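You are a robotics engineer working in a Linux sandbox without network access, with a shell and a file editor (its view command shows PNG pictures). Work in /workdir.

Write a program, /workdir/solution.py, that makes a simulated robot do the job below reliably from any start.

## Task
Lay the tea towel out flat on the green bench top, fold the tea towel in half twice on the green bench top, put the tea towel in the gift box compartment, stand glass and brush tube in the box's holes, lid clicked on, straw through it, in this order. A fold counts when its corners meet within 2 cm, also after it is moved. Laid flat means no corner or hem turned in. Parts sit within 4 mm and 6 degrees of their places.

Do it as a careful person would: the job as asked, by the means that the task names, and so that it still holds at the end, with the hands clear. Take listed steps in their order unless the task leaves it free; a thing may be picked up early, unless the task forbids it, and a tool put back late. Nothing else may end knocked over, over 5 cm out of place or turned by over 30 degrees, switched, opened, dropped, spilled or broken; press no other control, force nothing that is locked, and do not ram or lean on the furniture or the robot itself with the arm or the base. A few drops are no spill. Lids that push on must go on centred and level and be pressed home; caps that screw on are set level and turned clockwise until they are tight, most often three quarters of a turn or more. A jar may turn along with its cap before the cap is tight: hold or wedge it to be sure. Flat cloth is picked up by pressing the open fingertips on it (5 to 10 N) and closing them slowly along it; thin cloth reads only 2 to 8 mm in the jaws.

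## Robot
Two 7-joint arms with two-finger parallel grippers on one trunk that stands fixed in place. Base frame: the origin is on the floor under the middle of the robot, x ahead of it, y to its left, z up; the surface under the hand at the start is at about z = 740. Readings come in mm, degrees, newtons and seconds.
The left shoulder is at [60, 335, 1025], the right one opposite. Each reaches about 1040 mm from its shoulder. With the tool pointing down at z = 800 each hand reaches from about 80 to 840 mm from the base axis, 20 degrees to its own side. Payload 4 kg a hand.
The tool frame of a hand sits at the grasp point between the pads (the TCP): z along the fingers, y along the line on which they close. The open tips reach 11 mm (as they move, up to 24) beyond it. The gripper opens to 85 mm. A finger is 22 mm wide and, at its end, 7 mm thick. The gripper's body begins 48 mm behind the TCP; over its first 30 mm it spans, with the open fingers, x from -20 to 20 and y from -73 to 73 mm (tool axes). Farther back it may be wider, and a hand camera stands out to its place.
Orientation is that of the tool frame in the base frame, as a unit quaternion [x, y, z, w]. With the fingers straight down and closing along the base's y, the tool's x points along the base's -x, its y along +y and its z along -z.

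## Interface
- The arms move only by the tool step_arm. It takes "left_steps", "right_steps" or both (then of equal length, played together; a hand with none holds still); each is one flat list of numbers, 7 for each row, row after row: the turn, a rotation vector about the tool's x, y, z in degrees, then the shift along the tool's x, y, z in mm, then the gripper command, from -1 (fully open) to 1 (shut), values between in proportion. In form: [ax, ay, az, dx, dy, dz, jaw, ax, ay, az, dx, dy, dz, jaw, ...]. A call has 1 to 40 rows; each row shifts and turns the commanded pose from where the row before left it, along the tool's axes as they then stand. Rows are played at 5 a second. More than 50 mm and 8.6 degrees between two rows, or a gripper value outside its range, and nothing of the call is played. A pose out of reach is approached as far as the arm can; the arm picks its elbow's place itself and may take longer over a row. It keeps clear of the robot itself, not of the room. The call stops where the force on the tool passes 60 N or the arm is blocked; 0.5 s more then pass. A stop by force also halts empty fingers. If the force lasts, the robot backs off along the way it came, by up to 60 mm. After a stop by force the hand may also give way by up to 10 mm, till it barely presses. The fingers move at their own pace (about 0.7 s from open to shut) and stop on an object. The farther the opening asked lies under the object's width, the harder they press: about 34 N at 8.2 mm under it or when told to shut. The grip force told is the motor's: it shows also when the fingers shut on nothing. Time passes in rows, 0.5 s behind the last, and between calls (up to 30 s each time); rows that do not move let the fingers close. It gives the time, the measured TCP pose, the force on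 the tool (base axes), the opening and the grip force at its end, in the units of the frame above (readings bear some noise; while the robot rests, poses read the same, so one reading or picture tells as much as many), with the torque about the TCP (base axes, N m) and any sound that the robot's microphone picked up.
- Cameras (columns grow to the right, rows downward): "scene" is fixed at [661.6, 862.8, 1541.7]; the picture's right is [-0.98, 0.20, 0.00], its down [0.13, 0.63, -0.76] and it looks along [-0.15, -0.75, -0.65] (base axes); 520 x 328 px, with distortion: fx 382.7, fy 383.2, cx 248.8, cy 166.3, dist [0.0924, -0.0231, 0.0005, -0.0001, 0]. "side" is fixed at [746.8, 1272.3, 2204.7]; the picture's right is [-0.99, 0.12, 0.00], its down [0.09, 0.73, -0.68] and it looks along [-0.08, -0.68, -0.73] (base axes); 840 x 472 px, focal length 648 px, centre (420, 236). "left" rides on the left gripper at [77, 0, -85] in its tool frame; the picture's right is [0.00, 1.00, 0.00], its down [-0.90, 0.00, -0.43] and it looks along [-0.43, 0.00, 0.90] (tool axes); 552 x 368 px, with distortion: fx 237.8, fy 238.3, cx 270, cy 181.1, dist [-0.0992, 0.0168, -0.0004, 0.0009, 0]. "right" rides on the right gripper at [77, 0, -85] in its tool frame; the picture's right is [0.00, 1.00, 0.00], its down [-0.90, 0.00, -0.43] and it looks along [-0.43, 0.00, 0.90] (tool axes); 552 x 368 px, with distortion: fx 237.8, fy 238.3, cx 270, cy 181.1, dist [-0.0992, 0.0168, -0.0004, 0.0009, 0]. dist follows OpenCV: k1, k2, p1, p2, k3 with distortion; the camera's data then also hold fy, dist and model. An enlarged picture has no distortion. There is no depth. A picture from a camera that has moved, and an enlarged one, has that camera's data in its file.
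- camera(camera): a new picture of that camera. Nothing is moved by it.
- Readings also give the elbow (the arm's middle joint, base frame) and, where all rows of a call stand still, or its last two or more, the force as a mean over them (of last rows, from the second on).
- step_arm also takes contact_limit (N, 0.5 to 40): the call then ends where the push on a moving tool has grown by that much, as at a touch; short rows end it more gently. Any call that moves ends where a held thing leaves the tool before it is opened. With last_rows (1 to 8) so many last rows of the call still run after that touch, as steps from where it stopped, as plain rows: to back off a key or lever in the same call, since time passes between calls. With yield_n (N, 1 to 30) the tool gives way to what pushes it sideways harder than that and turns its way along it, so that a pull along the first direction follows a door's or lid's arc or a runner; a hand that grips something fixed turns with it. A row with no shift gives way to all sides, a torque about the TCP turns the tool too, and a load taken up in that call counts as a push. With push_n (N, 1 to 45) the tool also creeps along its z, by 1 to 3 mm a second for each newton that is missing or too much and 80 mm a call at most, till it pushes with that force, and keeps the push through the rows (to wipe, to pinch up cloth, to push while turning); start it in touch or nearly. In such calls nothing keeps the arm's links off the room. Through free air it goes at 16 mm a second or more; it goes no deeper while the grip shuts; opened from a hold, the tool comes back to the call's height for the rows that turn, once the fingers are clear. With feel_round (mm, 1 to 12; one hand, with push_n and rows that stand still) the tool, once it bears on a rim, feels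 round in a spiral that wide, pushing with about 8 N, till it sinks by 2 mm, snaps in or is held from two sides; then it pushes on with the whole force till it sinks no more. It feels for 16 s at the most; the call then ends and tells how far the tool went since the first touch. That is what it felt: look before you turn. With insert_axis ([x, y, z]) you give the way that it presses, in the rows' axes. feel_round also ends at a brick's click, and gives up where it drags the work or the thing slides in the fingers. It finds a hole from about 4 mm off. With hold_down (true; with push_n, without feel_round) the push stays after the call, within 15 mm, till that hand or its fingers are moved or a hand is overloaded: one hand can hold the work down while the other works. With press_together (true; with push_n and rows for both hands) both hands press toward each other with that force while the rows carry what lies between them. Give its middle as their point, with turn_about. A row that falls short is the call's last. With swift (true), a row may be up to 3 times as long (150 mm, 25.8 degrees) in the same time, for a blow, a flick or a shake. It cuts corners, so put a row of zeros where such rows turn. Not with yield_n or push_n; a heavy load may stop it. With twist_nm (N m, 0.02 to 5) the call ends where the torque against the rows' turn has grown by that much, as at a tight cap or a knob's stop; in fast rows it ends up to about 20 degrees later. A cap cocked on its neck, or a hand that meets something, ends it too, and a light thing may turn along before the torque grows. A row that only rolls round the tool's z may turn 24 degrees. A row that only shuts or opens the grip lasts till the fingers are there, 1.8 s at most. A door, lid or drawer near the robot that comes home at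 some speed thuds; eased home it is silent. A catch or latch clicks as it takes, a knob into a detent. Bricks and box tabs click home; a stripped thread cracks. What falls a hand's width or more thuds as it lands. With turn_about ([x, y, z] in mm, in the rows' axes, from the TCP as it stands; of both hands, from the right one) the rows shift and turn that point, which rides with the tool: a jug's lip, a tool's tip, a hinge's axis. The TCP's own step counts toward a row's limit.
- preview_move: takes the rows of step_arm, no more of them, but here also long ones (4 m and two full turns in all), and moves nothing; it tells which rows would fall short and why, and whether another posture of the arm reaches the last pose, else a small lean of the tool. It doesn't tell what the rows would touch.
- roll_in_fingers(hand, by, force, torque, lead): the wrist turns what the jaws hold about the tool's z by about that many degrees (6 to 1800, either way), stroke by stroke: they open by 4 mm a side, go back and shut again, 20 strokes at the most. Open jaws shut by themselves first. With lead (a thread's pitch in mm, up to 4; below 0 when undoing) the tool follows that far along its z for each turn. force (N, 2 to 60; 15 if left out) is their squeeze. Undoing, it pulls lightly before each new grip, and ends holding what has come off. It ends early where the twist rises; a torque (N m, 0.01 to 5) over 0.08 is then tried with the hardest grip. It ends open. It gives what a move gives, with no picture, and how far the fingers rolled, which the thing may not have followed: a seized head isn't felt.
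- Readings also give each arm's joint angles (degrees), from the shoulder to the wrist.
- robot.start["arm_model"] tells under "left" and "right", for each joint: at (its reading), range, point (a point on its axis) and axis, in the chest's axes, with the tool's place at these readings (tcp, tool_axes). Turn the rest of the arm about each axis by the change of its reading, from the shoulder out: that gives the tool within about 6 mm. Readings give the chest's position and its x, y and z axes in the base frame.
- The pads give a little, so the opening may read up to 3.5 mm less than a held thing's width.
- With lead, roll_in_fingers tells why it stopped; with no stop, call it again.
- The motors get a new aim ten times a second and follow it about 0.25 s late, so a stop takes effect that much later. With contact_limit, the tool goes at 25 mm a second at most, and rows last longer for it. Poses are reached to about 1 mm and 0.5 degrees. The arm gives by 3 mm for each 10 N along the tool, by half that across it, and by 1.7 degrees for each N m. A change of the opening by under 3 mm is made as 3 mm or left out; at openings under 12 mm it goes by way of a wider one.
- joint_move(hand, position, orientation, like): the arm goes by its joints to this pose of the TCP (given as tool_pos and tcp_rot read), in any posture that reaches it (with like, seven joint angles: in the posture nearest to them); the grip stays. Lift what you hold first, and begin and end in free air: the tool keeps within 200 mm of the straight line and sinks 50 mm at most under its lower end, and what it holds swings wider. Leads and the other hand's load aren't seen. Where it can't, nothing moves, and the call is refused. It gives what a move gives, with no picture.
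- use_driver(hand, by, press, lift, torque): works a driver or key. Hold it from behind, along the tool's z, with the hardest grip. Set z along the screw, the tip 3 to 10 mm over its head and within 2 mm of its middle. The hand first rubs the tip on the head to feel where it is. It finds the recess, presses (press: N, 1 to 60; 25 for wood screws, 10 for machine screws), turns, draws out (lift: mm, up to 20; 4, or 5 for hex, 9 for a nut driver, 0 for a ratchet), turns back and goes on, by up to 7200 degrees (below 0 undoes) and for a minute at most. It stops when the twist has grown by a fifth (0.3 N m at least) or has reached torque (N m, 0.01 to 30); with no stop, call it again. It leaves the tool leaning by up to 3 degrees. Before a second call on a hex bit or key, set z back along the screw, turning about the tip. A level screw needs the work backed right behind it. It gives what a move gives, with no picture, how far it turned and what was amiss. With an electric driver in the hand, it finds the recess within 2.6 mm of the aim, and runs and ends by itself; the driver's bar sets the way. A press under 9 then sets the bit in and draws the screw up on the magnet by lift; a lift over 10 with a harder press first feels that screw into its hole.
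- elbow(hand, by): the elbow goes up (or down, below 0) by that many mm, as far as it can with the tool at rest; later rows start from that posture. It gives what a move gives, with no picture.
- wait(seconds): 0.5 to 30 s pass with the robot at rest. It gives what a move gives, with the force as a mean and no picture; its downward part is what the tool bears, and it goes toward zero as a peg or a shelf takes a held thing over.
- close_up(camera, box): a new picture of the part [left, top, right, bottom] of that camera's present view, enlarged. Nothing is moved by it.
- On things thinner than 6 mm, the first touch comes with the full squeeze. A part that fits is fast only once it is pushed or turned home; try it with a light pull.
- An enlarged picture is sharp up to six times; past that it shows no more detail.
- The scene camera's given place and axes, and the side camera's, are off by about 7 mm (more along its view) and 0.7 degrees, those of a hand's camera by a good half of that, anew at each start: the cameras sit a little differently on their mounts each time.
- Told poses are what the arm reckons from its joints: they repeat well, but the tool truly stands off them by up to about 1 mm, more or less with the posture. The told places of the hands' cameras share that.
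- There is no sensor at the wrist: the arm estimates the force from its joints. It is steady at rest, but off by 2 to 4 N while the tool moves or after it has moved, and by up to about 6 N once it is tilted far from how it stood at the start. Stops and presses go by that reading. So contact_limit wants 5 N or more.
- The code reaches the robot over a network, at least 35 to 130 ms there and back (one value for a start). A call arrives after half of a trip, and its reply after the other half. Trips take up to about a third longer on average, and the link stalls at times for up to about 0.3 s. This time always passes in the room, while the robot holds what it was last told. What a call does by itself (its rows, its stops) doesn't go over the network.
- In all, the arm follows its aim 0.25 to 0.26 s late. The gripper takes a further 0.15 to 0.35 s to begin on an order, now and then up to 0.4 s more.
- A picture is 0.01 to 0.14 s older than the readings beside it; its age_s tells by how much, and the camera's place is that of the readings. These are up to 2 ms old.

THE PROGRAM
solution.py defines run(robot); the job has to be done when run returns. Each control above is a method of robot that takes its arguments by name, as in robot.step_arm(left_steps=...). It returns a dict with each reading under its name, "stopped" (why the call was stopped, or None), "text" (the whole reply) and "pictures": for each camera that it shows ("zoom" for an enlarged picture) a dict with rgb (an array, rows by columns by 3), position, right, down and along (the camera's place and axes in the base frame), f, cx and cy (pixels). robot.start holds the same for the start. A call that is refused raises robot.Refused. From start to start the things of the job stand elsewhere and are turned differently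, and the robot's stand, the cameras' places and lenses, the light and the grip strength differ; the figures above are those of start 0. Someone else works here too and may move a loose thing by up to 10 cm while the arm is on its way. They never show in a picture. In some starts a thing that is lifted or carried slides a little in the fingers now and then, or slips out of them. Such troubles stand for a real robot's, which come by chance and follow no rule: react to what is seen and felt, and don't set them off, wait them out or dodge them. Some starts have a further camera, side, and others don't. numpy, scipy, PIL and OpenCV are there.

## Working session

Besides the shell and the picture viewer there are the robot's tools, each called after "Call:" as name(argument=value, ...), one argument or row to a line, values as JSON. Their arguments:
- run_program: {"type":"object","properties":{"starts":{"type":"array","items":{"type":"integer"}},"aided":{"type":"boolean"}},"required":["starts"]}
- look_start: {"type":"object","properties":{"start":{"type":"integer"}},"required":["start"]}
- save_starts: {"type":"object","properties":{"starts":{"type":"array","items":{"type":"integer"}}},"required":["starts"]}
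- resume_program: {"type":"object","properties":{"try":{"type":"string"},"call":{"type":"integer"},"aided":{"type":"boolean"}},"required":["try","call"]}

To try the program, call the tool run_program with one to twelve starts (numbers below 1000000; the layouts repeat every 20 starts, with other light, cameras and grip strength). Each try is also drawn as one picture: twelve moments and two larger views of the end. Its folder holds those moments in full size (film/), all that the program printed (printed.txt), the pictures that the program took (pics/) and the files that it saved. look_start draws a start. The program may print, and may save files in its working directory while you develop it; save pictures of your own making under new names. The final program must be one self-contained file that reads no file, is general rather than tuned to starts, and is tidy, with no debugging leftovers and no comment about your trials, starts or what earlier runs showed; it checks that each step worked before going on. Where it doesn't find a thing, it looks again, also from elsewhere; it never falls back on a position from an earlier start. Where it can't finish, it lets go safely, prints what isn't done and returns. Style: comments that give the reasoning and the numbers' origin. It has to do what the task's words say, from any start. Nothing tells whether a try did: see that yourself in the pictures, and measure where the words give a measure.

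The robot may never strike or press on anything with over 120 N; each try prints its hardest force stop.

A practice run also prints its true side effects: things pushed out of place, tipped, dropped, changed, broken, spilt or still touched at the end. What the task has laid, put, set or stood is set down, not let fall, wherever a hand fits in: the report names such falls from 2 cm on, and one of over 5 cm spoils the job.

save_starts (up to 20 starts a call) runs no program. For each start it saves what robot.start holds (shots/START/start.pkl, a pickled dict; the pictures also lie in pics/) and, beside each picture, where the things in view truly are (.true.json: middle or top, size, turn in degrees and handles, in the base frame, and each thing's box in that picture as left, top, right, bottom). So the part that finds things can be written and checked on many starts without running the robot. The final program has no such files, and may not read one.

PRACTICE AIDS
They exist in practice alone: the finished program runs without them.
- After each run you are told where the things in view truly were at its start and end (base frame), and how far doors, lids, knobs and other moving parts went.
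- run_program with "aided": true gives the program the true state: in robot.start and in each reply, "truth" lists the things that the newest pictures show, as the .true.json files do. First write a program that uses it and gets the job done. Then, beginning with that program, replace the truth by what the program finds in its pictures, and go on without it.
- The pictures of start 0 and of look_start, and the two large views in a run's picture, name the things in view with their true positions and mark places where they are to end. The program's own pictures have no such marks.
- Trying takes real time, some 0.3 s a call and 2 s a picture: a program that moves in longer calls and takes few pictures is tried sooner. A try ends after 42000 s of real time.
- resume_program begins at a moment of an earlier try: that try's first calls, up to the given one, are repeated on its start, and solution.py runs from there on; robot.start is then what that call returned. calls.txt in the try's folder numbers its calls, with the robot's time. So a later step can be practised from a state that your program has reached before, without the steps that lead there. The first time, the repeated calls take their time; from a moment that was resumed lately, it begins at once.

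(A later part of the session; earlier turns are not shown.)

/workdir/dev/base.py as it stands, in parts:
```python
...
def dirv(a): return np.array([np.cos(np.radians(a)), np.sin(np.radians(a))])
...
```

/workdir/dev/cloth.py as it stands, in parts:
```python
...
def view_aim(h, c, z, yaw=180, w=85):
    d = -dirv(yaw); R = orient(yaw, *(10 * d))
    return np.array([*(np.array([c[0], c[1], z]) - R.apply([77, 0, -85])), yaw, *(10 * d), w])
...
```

```bash
cd /workdir; cat dev/base.py; cat dev/cloth.py
```

```text
import numpy as np, cv2, pickle, time
from scipy.spatial.transform import Rotation as Rot
T0 = time.time()
LOG = []
def log(*a):
    s = ' '.join(str(np.round(x, 1).tolist()) if isinstance(x, (np.ndarray, float)) else str(x) for x in a)
    with open('log.txt', 'a') as f: f.write(s + '\n')
SH = {'left': np.array([60., 335, 1025]), 'right': np.array([60., -335, 1025])}
def orient(yaw, lx=0, ly=0):
    return Rot.from_rotvec([ly, -lx, 0], degrees=True) * Rot.from_euler('z', yaw, degrees=True) * Rot.from_quat([0, 1, 0, 0])
def unit(v): v = np.asarray(v, float); return v / (np.linalg.norm(v) + 1e-9)
def dirv(a): return np.array([np.cos(np.radians(a)), np.sin(np.radians(a))])
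def ang(v): return np.degrees(np.arctan2(v[1], v[0]))
def tip(w):
    s = (w / 2 - 5.5) / 57.15
    return 24 - 57.15 * (1 - np.sqrt(1 - s * s))
def jw(w): return float(np.clip(1 - 2 * w / 85, -1, 1))
def lean_for(h, p, d=None, least=0, reach=705):
    p = np.asarray(p, float)
    d = unit((p - SH[h])[:2]) if d is None else unit(d)
    best = (1e9, 0)
    for t in range(least, 70):
        w = p - 309.5 * orient(0, *(t * d)).apply([0, 0, 1])
        r = np.linalg.norm(w - SH[h])
        if r < reach: return t * d
        best = min(best, (r, t))
    return best[1] * d
def aim(h, p, yaw, d=None, least=0, w=None):
    return np.array([*p, yaw, *lean_for(h, p, d, least), np.nan if w is None else w], float)

class Arms:
    """aim: x y z yaw lx ly width"""
    def __init__(s, robot):
        s.r = robot; s.last = robot.start; s.cmd = {}; s.at = {}
        for h in SH:
            s.at[h] = np.array([0, 0, 0, 0, 0, 0, s.last[h + '_gripper_width']], float)
            if s.at[h][6] < 10: s.at[h][6] = 0
            s.sync(h)
            q = s.last[h + '_joint angles']
            s.at[h][3] = s.near(s.at[h][3], 150 - q[6] + 20 if h == 'left' else -150 + q[6] + 20)
    @staticmethod
    def near(a, b): return b + (a - b + 180) % 360 - 180
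    def pos(s, h): return np.array(s.last[h + '_tool_pos'], float)
    def rot(s, h): return Rot.from_quat(s.last[h + '_tcp_rot'])
    def sync(s, h):
        R = s.rot(h); z = R.apply([0, 0, 1])
        l = unit(z[:2]) * np.degrees(np.arccos(np.clip(-z[2], -1, 1)))
        y = (R * orient(0).inv()); y = Rot.from_rotvec([l[1], -l[0], 0], degrees=True).inv() * y
        s.at[h] = np.array([*s.pos(h), s.near(y.as_rotvec(degrees=True)[2], s.at[h][3]), *l, s.at[h][6]])
    def move(s, v=45, hold=0, keep=False, **kw):
        paths = {h: np.atleast_2d(np.array(kw.pop(h), float)) for h in SH if h in kw}
        rows = {h: [s.at[h]] for h in paths}
        for k in range(max(len(P) for P in paths.values())):
            goal = {h: np.where(np.isnan(P[min(k, len(P) - 1)]), rows[h][-1], P[min(k, len(P) - 1)]) for h, P in paths.items()}
            vk = v[k] if np.ndim(v) else v
            n = 1
            for h, g in goal.items():
                d = g - rows[h][-1]
                n = max(n, np.linalg.norm(d[:3]) / vk, np.linalg.norm(d[3:6]) / 8.0)
            n = int(np.ceil(n - 1e-6))
            for h, g in goal.items():
                a = rows[h][-1]
                rows[h] += [a + (g - a) * i / n for i in range(1, n + 1)]
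        for h in rows: rows[h] += [rows[h][-1]] * hold
        N = len(rows[h]) - 1
        for a in range(0, N, 40):
            args = {}
            for h, P in rows.items():
                out = []
                for p, q in zip(P[a:a + 40], P[a + 1:a + 41]):
                    Ri = orient(*p[3:6]).inv()
                    out += [*(Ri * orient(*q[3:6])).as_rotvec(degrees=True), *Ri.apply(q[:3] - p[:3]), jw(q[6])]
                args[h + '_steps'] = [float(x) for x in out]; s.at[h] = q.copy()
            s.last = s.r.step_arm(**args, **kw)
            if s.last['stopped']:
                log('  STOP', s.last['stopped'][:120]); break
        for h in rows:
            e = np.linalg.norm(s.pos(h) - s.at[h][:3])
            if e > 12 and not s.last['stopped']: log('  SHORT', h, e, s.last['text'][-300:].replace('\n', ' | '))
            if s.last['stopped'] or 'push_n' in kw or not keep or e > 12: s.sync(h)
        return s.last
    def rep(s, tag, *hs):
        r = s.last
        log(tag, 't', r['time_s'], 'real %.0f' % (time.time() - T0))
        for h in hs: log('     ', h, r[h + '_tool_pos'], 'F', r[h + '_wrist_force'], 'w', r[h + '_gripper_width'], r[h + '_grasp_force'], 'q', [int(x) for x in r[h + '_joint angles']])
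def truth(r):
    return {t['name']: t for t in r.get('truth', [])}
def tw(r):
    t = truth(r).get('tea towel')
    if t:
        c = np.array(t['own_corners'])
        log('   towel', c.astype(int).tolist(), 'open', str(t['lies_open']), 'top', t['top_z'], 'sides', [int(np.linalg.norm(c[i] - c[(i + 1) % 4])) for i in range(4)], 'diag', int(np.linalg.norm(c[0] - c[2])), int(np.linalg.norm(c[1] - c[3])))
        return c
BOXES = [[531, -40], [588, -17], [623, 77], [609, 68], [641, 29], [576, 6], [565, 40], [582, -35], [674, 14], [549, 41], [539, -145], [609, 45], [557, -10], [575, 54], [580, 7], [588, 94], [549, 87], [567, -2], [568, -12], [576, 83]]
def layout(T): return int(np.argmin(np.linalg.norm(np.array(BOXES) - T['gift box']['centre'][:2], axis=1)))

N = np.nan
def rel(A, h, dx=0, dy=0, dz=0, w=N):
    a = A.at[h].copy(); a[:3] += [dx, dy, dz]; a[6] = w
    return a
def project(pic, P):
    d = np.atleast_2d(P) - pic['position']
    x, y = d @ pic['right'] / (d @ pic['along']), d @ pic['down'] / (d @ pic['along'])
    k = pic.get('dist', np.zeros(5)); r2 = x * x + y * y; g = 1 + k[0] * r2 + k[1] * r2 * r2
    return np.stack([pic['cx'] + pic['f'] * x * g, pic['cy'] + pic.get('fy', pic['f']) * y * g], -1)
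def campic(A, h):
    R = A.rot(h)
    return dict(position=A.pos(h) + R.apply([77, 0, -85]), right=R.apply([0, 1, 0]), down=R.apply([-.9023, 0, -.4312]), along=R.apply([-.4312, 0, .9023]), f=237.8, cx=270, cy=181.1, dist=[-.0992, .0168])
def zoom(A, h, P, half=60):
    pic = campic(A, h); u, v = project(pic, P)[0]; s = max(46, 237.8 * half / np.linalg.norm(np.array(P) - pic['position']))
    u = np.clip(u, s, 551 - s); v = np.clip(v, s * 2 / 3, 367 - s * 2 / 3)
    return A.r.close_up(camera=h, box=[int(u - s), int(v - s * 2 / 3), int(u + s), int(v + s * 2 / 3)])
def save(name, r):
    p = list(r['pictures'].values())[0]
    cv2.imwrite(name + '.jpg', p['rgb'][:, :, ::-1]); return r
def top(A, c, z=1080):
    A.move(left=[c[0] + 34, c[1], z, 180, 25.5, 0, 85])
    return tw(A.r.camera(camera='left'))
def side(A):
    return tw(A.r.camera(camera='side'))
class Lost(Exception): pass
CFG = dict(W=58, ins=23, press=2.4, rel='soft', more=20, drag=90, conv=8, end='par', cend='perp')
def mv(A, **kw):
    r = A.move(**kw)
    if r['stopped']: raise Lost(r['stopped'])
    return r
def perp(u): return np.array([-u[1], u[0]])
def turn(v, a): c, s = dirv(a); return np.array([c * v[0] - s * v[1], s * v[0] + c * v[1]])
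def tip_aim(h, g, dz, yaw, w, lean=None, d=None, least=0):
    """aim that puts the lowest edge of the fingertips dz over the bench at g"""
    if lean is None: lean = lean_for(h, [g[0], g[1], 764 + dz], d, least)
    z = orient(yaw, *lean).apply([0, 0, 1]); t = np.radians(np.linalg.norm(lean))
    return np.array([*(np.array([g[0], g[1], 740 + dz + 9 * np.sin(t)]) - tip(w) * z), yaw, *lean, w])
def tip_at(A, h): return A.pos(h) + A.rot(h).apply([0, 0, tip(A.at[h][6])])
def along_tool(h, g, yaw):
    d = dirv(yaw); return d if d @ (np.asarray(g) - SH[h][:2]) > 0 else -d
def pinch(A, spots, tag, thick=0):
    """spots: hand -> (start xy, end xy, yaw, opening)"""
    press = CFG['press'] - thick; n = int(np.ceil((max(s[3] for s in spots.values()) - 14) / 11.5))
    def L(h, f, dz, fj=None):
        g0, g1, yaw, W = spots[h]; wd = lambda f: W + (14 - W) * f if f <= 1 else 0
        side = np.linalg.norm(g1 - g0) > 15
        tilt = unit(g1 - g0) * 2 if side else np.zeros(2)
        if side and np.linalg.norm(g1 - SH[h][:2]) > 715 and unit(g1 - g0) @ unit(g1 - SH[h][:2]) > 0.7:
            tilt = lean_for(h, [*g1, 764], g1 - g0, 2, 724); tilt *= min(1, 7 / np.linalg.norm(tilt))
        lean = tilt + lean_for(h, np.array([*g1, 764]) - 309.5 * np.r_[np.radians(tilt), 0], along_tool(h, g0, yaw), reach=724)
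        a = tip_aim(h, g0 + (g1 - g0) * min(1, (W - wd(f)) / (W - 4)), dz, yaw, wd(f), lean)
        a[2] += np.radians(np.linalg.norm(tilt)) * max(0, wd(f) / 2 - 9) * 0.6
        if fj is not None: a[6] = wd(fj)
        return a
    for k in range(3):
        A.move(v=[45, 30], keep=True, **{h: [L(h, 0, 55), L(h, 0, 9)] for h in spots})
        if not A.last['stopped'] and max(np.linalg.norm(A.pos(h) - L(h, 0, 9)[:3]) for h in spots) < 4: break
    A.move(v=6, keep=True, **{h: L(h, 0, -press) for h in spots}); f0 = {h: A.last[h + '_wrist_force'][2] for h in spots}; t0 = A.last['time_s']
    F = [*np.linspace(0, 1, n + 1), 2, 2]
    P = {h: [L(h, f, -press, fj) for f, fj in zip(F, F[1:])] + [L(h, 2, -press + 2), L(h, 2, 3), L(h, 2, 13), L(h, 2, 25)] for h in spots}
    for h in spots:
        d = spots[h][1] - spots[h][0]
        if np.linalg.norm(d) > 15: P[h][0][:2] += 2.0 * unit(d)
        else:
            for i in range(n + 1): P[h][i][:2] += (2 if i == 0 else (-1) ** i) * dirv(spots[h][2])
    r2 = A.move(**P)
    ok = {h: 0.8 < r2[h + '_gripper_width'] < 25 and not r2['stopped'] for h in spots}
    for h in spots: log('PINCH', tag, h, 'OK' if ok[h] else 'MISS', 'W', spots[h][3], 'lean', A.at[h][4:6].round().astype(int).tolist(), 'F', f0[h], 'w', r2[h + '_gripper_width'], r2[h + '_grasp_force'], 'Fxy', r2[h + '_wrist_force'][:2], 'dt', round(r2['time_s'] - t0, 1))
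    return ok
def grab(A, find, hands, tag, thick=0):
    todo = list(hands); got = {}
    for k in range(3):
        spots = find(k); got.update({h: spots[h] for h in todo})
        ok = pinch(A, {h: spots[h] for h in todo}, tag, thick)
        todo = [h for h in todo if not ok[h]]
        if not todo: return got
    raise Lost('no grip ' + tag)
def spot(p, e, n, kind, k, yaw):
    """p corner; e along the held hem; n into the cloth"""
    if kind == 'perp':
        W = 52 + 8 * k; g = p + CFG['side'] * e + (W / 2 - 6) * n; g1 = g + (W / 2 - 4) * n; d = e
    else:
        ins, W = kind; g = p + (ins + 4 * k) * unit(e + n); d = e + n; g1 = g + CFG['conv'] * e; W = min(84, W + 8 * k)
    a = yaw + (ang(d) - yaw + 90) % 180 - 90
    return g, g1, a, W
def release(A, hs, under=0, how=None, back=None):
    how = how or CFG['rel']; G = {h: tip_at(A, h)[:2] for h in hs}
    def at(h, ww, dz, f=0, wj=None):
        a = A.at[h]; y = orient(*a[3:6]).apply([0, 1, 0])
        b = tip_aim(h, G[h] + (f * back[h] if back else 0), dz + under + abs(y[2]) * ww / 2, a[3], ww, a[4:6])
        if wj is not None: b[6] = wj
        return b
    if how == 'soft':
        z = CFG['drop']; P = {h: [at(h, 0, z + 5), at(h, 0, z), at(h, 0, z, 0, 34), at(h, 34, z + 1, .6), at(h, 34, z + 11, .6), at(h, 34, 40, .6), at(h, 34, 85, .6)] for h in hs}
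    else:
        P = {h: [at(h, 0, 9), at(h, 0, 3), at(h, 0, -1), at(h, 0, -1, .1, 18), at(h, 18, -1, .35, 36), at(h, 36, -1, .7, 54), at(h, 54, -1, 1), at(h, 54, 0, 1.01), at(h, 54, 10, 1), at(h, 54, 40, 1), at(h, 54, 85, 1)] for h in hs}
    t = A.last['time_s']; A.move(**P); log('release', how, round(A.last['time_s'] - t, 1))
def view_aim(h, c, z, yaw=180, w=85):
    d = -dirv(yaw); R = orient(yaw, *(10 * d))
    return np.array([*(np.array([c[0], c[1], z]) - R.apply([77, 0, -85])), yaw, *(10 * d), w])
NV = [0]
def shot(tag, r): NV[0] += 1; return save(f's{NV[0]:02d}_{tag}', r)
OPEN = [0]
def top(A, c, z, tag, **other):
    A.move(left=view_aim('left', c, z), **other)
    if A.last['stopped']: A.move(left=view_aim('left', c, z), **other)
    r = A.r.close_up(camera='left', box=[100, 0, 440, 226])
    log(tag, 't', A.last['time_s'], 'real %.0f' % (time.time() - T0))
    c = tw(shot(tag, r))
    if c is not None:
        OPEN[0] = truth(r)['tea towel']['lies_open']
        import json; json.dump(dict({k: np.asarray(v).tolist() for k, v in r['pictures']['zoom'].items() if k != 'rgb'}, corners=c.tolist()), open(f's{NV[0]:02d}_{tag}.json', 'w'))
    return c if c is not None else now(A)
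def now(A, tag=None, cams=('left', 'right', 'scene')):
    for cam in cams:
        r = A.r.camera(camera=cam); t = truth(r).get('tea towel')
        if t:
            if tag: log('  ', tag, np.array(t['own_corners']).astype(int).tolist(), 'tips', [tip_at(A, h).round().astype(int).tolist() for h in SH]); shot(tag, r)
            return np.array(t['own_corners'])
def hands(A, tag): log(tag, [(A.last[h + '_gripper_width'], A.last[h + '_grasp_force'], A.last[h + '_wrist_force'][:2], int(A.last[h + '_joint angles'][6])) for h in SH])

class Pair:
    """two hands on one hem; pose = middle xy, fingertip height, heading right->left, spacing"""
    def __init__(s, A):
        s.A = A; R, L = tip_at(A, 'right'), tip_at(A, 'left')
        a = ang(L - R); s.pose = np.array([*(R + L)[:2] / 2, (R[2] + L[2]) / 2 - 740, a, np.linalg.norm((L - R)[:2])])
        s.off = {h: A.at[h][3] - a for h in SH}
    def aims(s, p):
        return {h: tip_aim(h, p[:2] + sg * p[4] / 2 * dirv(p[3]), p[2], p[3] + s.off[h], 0) for h, sg in (('left', 1), ('right', -1))}
    def go(s, poses, v=45, hold=0):
        P = {h: [] for h in SH}; V = []
        for p, vv in zip(poses, v if np.ndim(v) else [v] * len(poses)):
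            p = np.where(np.isnan(p), s.pose, p); d = p - s.pose
            n = int(np.ceil(max(1e-6, (np.linalg.norm(d[:3]) + abs(np.radians(d[3])) * p[4] / 2 + abs(d[4]) / 2) / vv, abs(d[3]) / 7)))
            for i in range(1, n + 1):
                for h, a in s.aims(s.pose + d * i / n).items(): P[h].append(a)
                V.append(49)
            s.pose = p
        return mv(s.A, v=V, hold=hold, **P)
def gaps(c, pairs): return [(c[i] - c[j])[:2].round().astype(int).tolist() for i, j in pairs]
def take_edge(A, find, side, kinds, yaws, tag, thick=0):
    def spots(k):
        pR, pL = find(k); u = unit(pL - pR); n = side * perp(u)
        return {'right': spot(pR, u, n, kinds[0], k, yaws[0]), 'left': spot(pL, -u, n, kinds[1], k, yaws[1])}
    return grab(A, spots, SH, tag, thick)
def s_fold(A, pR, pL, length, M, a, tag, target, under, kind, hyst):
    """pick hem pR-pL (cloth to its left), fold so that the hem's middle ends at M with heading a"""
    got = take_edge(A, lambda k: (pR, pL), 1, (kind, kind), (-150, 150), tag)
    now(A, tag + '_held')
    P = Pair(A); D = P.pose[4] - 4; a0 = ang(pL - pR)
    offs = {h: turn(got[h][1] - p, -a0) + hyst * [sg, 1] for h, p, sg in (('right', pR, 1), ('left', pL, -1))}
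    s = -perp(dirv(a)); ins = (offs['left'][1] + offs['right'][1]) / 2; Lg = length - ins; half = length / 2; n0 = perp(dirv(a0))
    pose = lambda ds, z: [*(M + ds * s), z, a, D]
    P.go([[*(P.pose[:2] + n0 * 0.25 * Lg), 0.55 * Lg, N, D], pose(CFG['drag'] + 20, Lg + 30)], v=38, hold=4); hands(A, 'hang'); now(A, tag + '_hang')
    laid = half + 15
    P.go([pose(CFG['drag'] - 70, Lg - 40), pose(-laid - 35, Lg - laid), pose(-half * 0.55 - ins / 2, half * 0.38), pose(-50 - ins, 40)], v=25); c = now(A, tag + '_near')
    tR, tL = target(c); a1 = ang(tL - tR)
    gR, gL = tR + turn(offs['right'], a1), tL + turn(offs['left'], a1)
    P.go([[*(gR + gL) / 2, 16 + under, ang(gL - gR), min(D + 8, np.linalg.norm(gL - gR))]], v=15); hands(A, 'placed'); now(A, tag + '_over')
    release(A, SH, under, back={h: turn(got[h][0] - got[h][1], a - a0) for h in SH})
def stroke(A, g0, g1, dz, yaw, h='left'):
    T = lambda g, z: tip_aim(h, g, z, yaw, 0)
    A.move(v=[45, 30, 5, 4, 10, 45], **{h: [T(g0, 60), T(g0, 12), T(g0, dz), T(g1, dz), T(g1, 20), T(g1, 60)]})
```

```bash
cd /workdir; cat dev/exp7.py; cat dev/fake.py; cat dev/dry6.py
```

```text
def run(robot):
    try: work(robot)
    except Lost as e: log('LOST', e)
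    except Exception:
        import traceback; log('LOST crash', traceback.format_exc())
MATE = {0: 3, 3: 0, 1: 2, 2: 1}
def folds(A, c, y0, T):
    away = aim('right', [400, y0 - 200, 1000], -135, w=85)
    o = np.argsort(c[:, 1]); r = o[:2][np.argsort(c[o[:2], 0])]   # near right, far right
    s_fold(A, c[r[0], :2], c[r[1], :2], 435, np.array([XE + 345., y0 + 145]), 90, 'f1', lambda c: (c[MATE[r[0]], :2], c[MATE[r[1]], :2]), 2, 'perp', np.array([-3, -9]))
    m = [XE + 240, y0 + 145]
    c = top(A, m, 1060, 'fold1', right=away)
    log('FOLD1', gaps(c, [(r[0], MATE[r[0]]), (r[1], MATE[r[1]])]))
    if CFG['fix1']:
        i = max(r, key=lambda i: np.linalg.norm(c[i] - c[MATE[i]])); g = c[i, :2] + 45 * unit(m - c[i, :2]); e = (c[MATE[i]] - c[i])[:2]
        if np.linalg.norm(e) < 40:
            stroke(A, g, g + e, 0.5, 180); c0 = c
            c = top(A, m, 1060, 'fix1'); log('FIX1', gaps(c, [(r[0], MATE[r[0]]), (r[1], MATE[r[1]])]), 'asked', e, 'top', (c - c0)[i, :2], 'low', (c - c0)[MATE[i], :2])
    sR, sL = [r[0], MATE[r[0]]], [r[1], MATE[r[1]]]
    far = c[sR, :2].mean(0); u = unit(c[sL, :2].mean(0) - far); near = far + 215 * perp(u)
    a = 55; M = np.array([XE + 285., y0 + 10]) + 108 * dirv(a)
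    def target(c):
        t = c[sL, :2].mean(0); return t - 216 * dirv(a), t
    s_fold(A, near, far, 290, M, a, 'f2', target, 4, CFG['k2'], np.array([-4, -2]))
    m = M + 72 * perp(dirv(a))
    c = top(A, m, 1020, 'fold2', right=away)
    rep = lambda t: log(t, 'in hem frame', [turn(g, -a).round().astype(int).tolist() for g in gaps(c, [(sR[0], sR[1]), (sL[0], sL[1]), (sR[1], sL[0])])], 'max', int(max(np.linalg.norm(c[i] - c[j]) for i in range(4) for j in range(i))))
    rep('FOLD2')
    if CFG['fix2']:
        b = dirv(a - 45); s = c[:, :2] @ b; g1 = c[:, :2].mean(0); g1 = g1 + b * (s.min() - g1 @ b + 7 + 2)
        if s.max() - s.min() < 35:
            stroke(A, g1 + b * (s.max() - s.min() + 10), g1, -0.7, a + 45); c = top(A, m, 1020, 'fix2'); rep('FIX2')
    K = T['gift box compartment']; C = np.array(K['top'][:2]); ab = ang(C) + (K['yaw'] + 90 - ang(C)) % 180; dl = ab - a
    pL = c[:, :2].mean(0); pR = pL - 213 * dirv(a)
    got = take_edge(A, lambda k: (pR, pL), 1, (CFG['k3'], CFG['k3']), (-135 - dl / 2, 160 - dl / 2), 'carry'); now(A, 'c_held')
    P = Pair(A); D = P.pose[4]; n0 = perp(dirv(a)); n = perp(dirv(ab))
    P.go([[*(P.pose[:2] + 50 * n0), 110, N, D - 4], [*(P.pose[:2] + 70 * n0), 215, N, N], [*(C + 85 * n), 215, ab, N]], v=32, hold=3); now(A, 'c_hang'); hands(A, 'hang')
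    P.go([[*(C + 75 * n), 145, N, N], [*(C - 20 * n), 75, N, N], [*(C - 58 * n), 24, N, D]], v=18); now(A, 'c_over')
    release(A, SH, 7, back={h: turn(got[h][0] - got[h][1], dl) for h in SH}); a = ab
    A.move(left=rel(A, 'left', dz=100), right=rel(A, 'right', dz=100))
    c = top(A, C, 1060, 'box', right=aim('right', [400, -330, 1050], -135, w=85)); rep('BOX')
def is_flat(c):
    s = [np.linalg.norm(c[i] - c[(i + 1) % 4]) for i in range(4)]
    return OPEN[0] > 0.9 and min(s[0], s[2]) > 270 and min(s[1], s[3]) > 410
def curtain(A, y0, out, D):
    P = Pair(A); xa, xb = (XE + 100, XE + 490) if out else (XE + 500, XE + 80); y = y0 + 217
    P.go([[N, N, 130, N, N], [xa, y, 325, 90, D]], v=40, hold=4); hands(A, 'curtain'); now(A, 'hang')
    P.go([[xa + np.sign(xb - xa) * 20, y, 280, 90, D], [xb, y, 16, 90, D]], v=26); hands(A, 'laid'); now(A, 'laid')
def work(robot):
    global XE
    A = Arms(robot); T = truth(robot.start); L = layout(T)
    CFG.update(side=[17, 26][L % 2], drop=[3, 9][(L // 2) % 2], k2=[(24, 60), (26, 74)][(L // 4) % 2], k3=[(25, 80), (31, 84), (20, 70)][L % 3], fix1=L % 4 in (0, 3), fix2=L % 4 in (1, 3))
    log('layout', L, CFG)
    ymax = lambda b: b['centre'][1] + b['size'][0] / 2 * abs(np.sin(np.radians(b['yaw']))) + b['size'][1] / 2 * abs(np.cos(np.radians(b['yaw'])))
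    y0 = max(190, ymax(T['gift box']) + 55, ymax(T['narrow parts tray']) + 55); XE = xe = T['green bench top']['top'][0] - 400; log('y0', y0)
    m = np.array(T['tea towel']['centre'])
    c = top(A, m, 1100, 'heap', right=aim('right', [400, -20, 1050], -90, w=85))
    i0 = 0; p0 = np.array([xe + 130, y0 + 10]); p1 = np.array([xe + 490, min(y0 + 560, 800)]); a = ang(p1 - p0)
    for it in range(2):
        def f(k):
            cc = now(A) if k else c
            d = unit((cc[i0] - m)[:2]); g = cc[i0, :2] - (22 + 5 * k) * d; return {'left': (g, g, A.near(ang(d) + 180, 170), 58 + 8 * k)}
        grab(A, f, ['left'], 'first')
        mv(A, left=[rel(A, 'left', dz=100), aim('left', [*p0, 1310], a + 180, least=30)], hold=3); now(A, 'hang0')
        mv(A, v=38, left=aim('left', [*p1, 790], a + 180), right=view_aim('right', p1 - 470 * dirv(a), 1030, a - 180))
        c = now(A, 'tip', ('right', 'left')); i2 = (i0 + 2) % 4; d02 = np.linalg.norm(c[i2] - c[i0]); log('LONG', d02)
        if d02 > 460 or it == 1: break
        release(A, ['left'], 0, 'soft'); m = np.array([*(p1 - 250 * dirv(a)), 0])
        c = top(A, m, 1170, 'long', right=aim('right', [400, -20, 1050], -90, w=85)); i0 = int(np.argmin(c[:, :2] @ dirv(a)))
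    def f(k):
        cc = now(A) if k else c
        d = unit((cc[i2] - cc[i0])[:2]); g = cc[i2, :2] - (22 + 5 * k) * d; return {'right': (g, g, ang(d), 58 + 8 * k)}
    grab(A, f, ['right'], 'tip')
    P = Pair(A); D = min(472, P.pose[4] + 12); y = min(y0 + 20 + D / 2, 790 - D / 2)
    P.go([[N, N, 110, N, N], [xe + 430, y, 270, 90, D]], v=40, hold=2); hands(A, 'diag')
    P.go([[xe + 95, y, 16, 90, D]], v=32)
    release(A, ['left'], 0, 'soft')
    c = top(A, [xe + 210, y], 1170, 'diag'); i1 = MATE[i2]
    def f(k):
        cc = now(A) if k else c; e = unit((cc[i2] - cc[i1])[:2])
        return {'left': spot(cc[i1, :2], e, -perp(e), 'perp', k, 240)}
    grab(A, f, ['left'], 'third')
    D = 435 - CFG['side'] - 30 - 3
    curtain(A, y0, True, D); release(A, SH, 0, 'soft')
    away = aim('right', [xe + 150, y0 - 150, 1000], -135, w=85)
    c = top(A, [xe + 370, y0 + 217], 1170, 'pass1', right=away); out = False
    for it in range(3):
        def f(k):
            cc = now(A) if k else c; o = np.argsort(cc[:, 0]); o = o[2:] if out else o[:2]; o = o[np.argsort(cc[o, 1])]
            return cc[o[0], :2], cc[o[1], :2]
        got = take_edge(A, f, 1 if out else -1, ('perp', 'perp'), (-90, 270), 'edge'); now(A, 'held')
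        D2 = Pair(A).pose[4] - 1; log('D', D2)
        curtain(A, y0, out, D2); release(A, SH, 0, 'soft', back={h: got[h][0] - got[h][1] for h in SH})
        c = top(A, [xe + (370 if out else 200), y0 + 217], 1170, 'pass%d' % (it + 2), right=away)
        if not out and is_flat(c): break
        out = not out
    log('FLAT', is_flat(c))
    folds(A, c, y0, T)
"""dry run: checks rows and reach with the kinematic model; truth is static"""
import sys, pickle, json, numpy as np
sys.path.insert(0,'/workdir/dev'); sys.path.insert(0,'/workdir')
from kin import *
class Fake:
    class Refused(Exception): pass
    def __init__(s,i,things=None):
        s.start=pickle.load(open(f'/workdir/shots/{i}/start.pkl','rb')); T={}
        for c in s.start['pictures']:
            for t in json.load(open(f'/workdir/shots/{i}/pics/000_{c}.true.json'))['things']: T[t['name']]=t
        s.start['truth']=list(T.values()); s.T=T; s.st=dict(s.start)
        s.p={h:(np.array(s.st[h+'_tool_pos']),Rot.from_quat(s.st[h+'_tcp_rot'])) for h in('left','right')}
    def step_arm(s,**k):
        for h in s.p:
            if h+'_steps' in k:
                R_=np.reshape(k[h+'_steps'],(-1,7)); assert len(R_)<=40; p,R=s.p[h]; q=np.array(s.st[h+'_joint angles'])
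                for i,r in enumerate(R_):
                    assert np.linalg.norm(r[:3])<=8.6 and np.linalg.norm(r[3:6])<=50,r
                    p=p+R.apply(r[3:6]); R=R*Rot.from_rotvec(r[:3],degrees=True)
                    if i%4==3 or i==len(R_)-1:
                        q,e=ik(h,p,R,q)
                        if e>2: print('unreachable',h,p.round(),e.round(),q.round())
                s.p[h]=p,R; s.st[h+'_tool_pos']=p.round(1).tolist(); s.st[h+'_tcp_rot']=R.as_quat().tolist(); s.st[h+'_joint angles']=q.tolist()
        s.st['time_s']+=len(R_)*.2+.6
        return dict(s.st)
    def camera(s,**k):
        s.T['tea towel']['own_corners']=s.seq.pop(0) if s.seq else s.T['tea towel']['own_corners']
        return dict(s.st)
    def close_up(s,**k): return dict(s.st)
import sys; sys.path.insert(0,'/workdir/dev')
from fake import *
import os; os.chdir('/tmp')
import solution as S_
f=Fake(int(sys.argv[1])); y0=int(sys.argv[2]); d=np.array([0,y0-230,0])
ST=dict(heap=None,tip=[[730, 800, 773], [353, 566, 741], [450, 370, 741], [303, 441, 741]],diag=[[289, 744, 754], [529, 599, 742], [310, 226, 756], [441, 415, 741]],
 pass1=[[440, 665, 741], [735, 660, 742], [735, 243, 741], [440, 230, 747]],pass2=[[280, 660, 744], [570, 654, 741], [570, 225, 744], [280, 230, 741]],
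 f1_near=[[585,230,741],[585,520,741],[585,520,741],[585,230,741]],fold2=[[628,427,741]]*4)
ST['fold1']=ST['f2_near']=ST['f1_near']; ST['box']=ST['fold2']; ST['pass3']=ST['pass1']; ST['pass4']=ST['pass2']; ST['f2_near']=ST['fold2']
S_.save=lambda n,r:r
f.seq=[]
def setc(tag):
    if ST.get(tag) is not None: f.T['tea towel']['own_corners']=(np.array(ST[tag])+d).tolist()
    f.T['tea towel']['lies_open']=1 if tag=='pass4' else 0.5
rt,rn=S_.top,S_.now
f.st['pictures']={'zoom':{'rgb':None}}
S_.top=lambda A,c,z,tag,**o:(setc(tag),print(tag),rt(A,c,z,tag,**o))[2]
S_.now=lambda A,tag=None,*a:(setc(tag),rn(A,tag,*a))[1]
if os.path.exists('log.txt'): os.remove('log.txt')
S_.run(f); print(open('log.txt').read())
```

```bash
cd /workdir; python3 - <<'E'
s=open('dev/fake.py').read()
s=s.replace("s.p[h]=p,R; s.st[h+'_tool_pos']","s.st[h+'_gripper_width']=max(3,(1-R_[-1][6])*42.5)\n                s.p[h]=p,R; s.st[h+'_tool_pos']")
open('dev/fake.py','w').write(s)
E
cat dev/base.py dev/cloth.py dev/exp7.py > solution.py
for a in "11 270" "2 300" "8 240" "10 190" "4 230"; do echo == $a; python3 dev/dry6.py $a 2>&1 | grep -E "unreach|LOST|Error|Trace|BOX|^[a-z0-9]+$" | tr '\n' ';' | cut -c1-1500; echo; done
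```

```text
== 11 270
heap;unreachable right [407. 371. 933.] 12.0 [ 64.  73. -21.   2.  23.  92. -10.];diag;pass1;pass2;pass3;pass4;fold1;fix1;fold2;fix2;box;BOX in hem frame [[0, 0], [0, 0], [0, 0]] max 0;

== 2 300
heap;unreachable right [389. 366. 938.] 9.0 [ 65.  72. -11.   2.  13.  94. -12.];unreachable right [388. 385. 933.] 15.0 [ 66.  73.   3.   2.  -0.  91. -14.];diag;pass1;pass2;pass3;pass4;fold1;fold2;box;BOX in hem frame [[0, 0], [0, 0], [0, 0]] max 0;

== 8 240
heap;unreachable right [429. 356. 933.] 10.0 [ 62.  73. -20.   2.  21.  92.  -5.];diag;pass1;pass2;pass3;pass4;fold1;fix1;fold2;box;BOX in hem frame [[0, 0], [0, 0], [0, 0]] max 0;

== 10 190
heap;diag;pass1;pass2;pass3;pass4;fold1;fold2;box;BOX in hem frame [[0, 0], [0, 0], [0, 0]] max 0;

== 4 230
heap;unreachable right [460. 329. 944.] 11.0 [ 59.  72. -22.   2.  22.  94.  -1.];unreachable right [467. 364. 933.] 22.0 [60. 73. -4.  2.  5. 88. -5.];diag;pass1;pass2;pass3;pass4;fold1;fix1;fold2;box;BOX in hem frame [[0, 0], [0, 0], [0, 0]] max 0;
```

```bash
cd /workdir; python3 - <<'E'
s=open('dev/exp7.py').read()
s=s.replace("right=view_aim('right', p1 - 470 * dirv(a), 1030, a - 180))","right=view_aim('right', np.minimum(p1 - 470 * dirv(a), [420, 300]), 1040, a - 180))")
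open('dev/exp7.py','w').write(s)
E
cat dev/base.py dev/cloth.py dev/exp7.py > solution.py
for a in "11 270" "2 300" "8 240" "10 190" "4 230" "15 320"; do echo == $a; python3 dev/dry6.py $a 2>&1 | grep -E "unreach|LOST|Error|Trace|BOX|^[a-z0-9]+$" | tr '\n' ';' | cut -c1-1500; echo; done
```

```text
== 11 270
heap;diag;pass1;pass2;pass3;pass4;fold1;fix1;fold2;fix2;box;BOX in hem frame [[0, 0], [0, 0], [0, 0]] max 0;

== 2 300
heap;diag;pass1;pass2;pass3;pass4;fold1;fold2;box;BOX in hem frame [[0, 0], [0, 0], [0, 0]] max 0;

== 8 240
heap;diag;pass1;pass2;pass3;pass4;fold1;fix1;fold2;box;BOX in hem frame [[0, 0], [0, 0], [0, 0]] max 0;

== 10 190
heap;diag;pass1;pass2;pass3;pass4;fold1;fold2;box;BOX in hem frame [[0, 0], [0, 0], [0, 0]] max 0;

== 4 230
heap;diag;pass1;pass2;pass3;pass4;fold1;fix1;fold2;box;BOX in hem frame [[0, 0], [0, 0], [0, 0]] max 0;

== 15 320
heap;diag;pass1;pass2;pass3;pass4;fold1;fix1;fold2;fix2;box;BOX in hem frame [[0, 0], [0, 0], [0, 0]] max 0;
```

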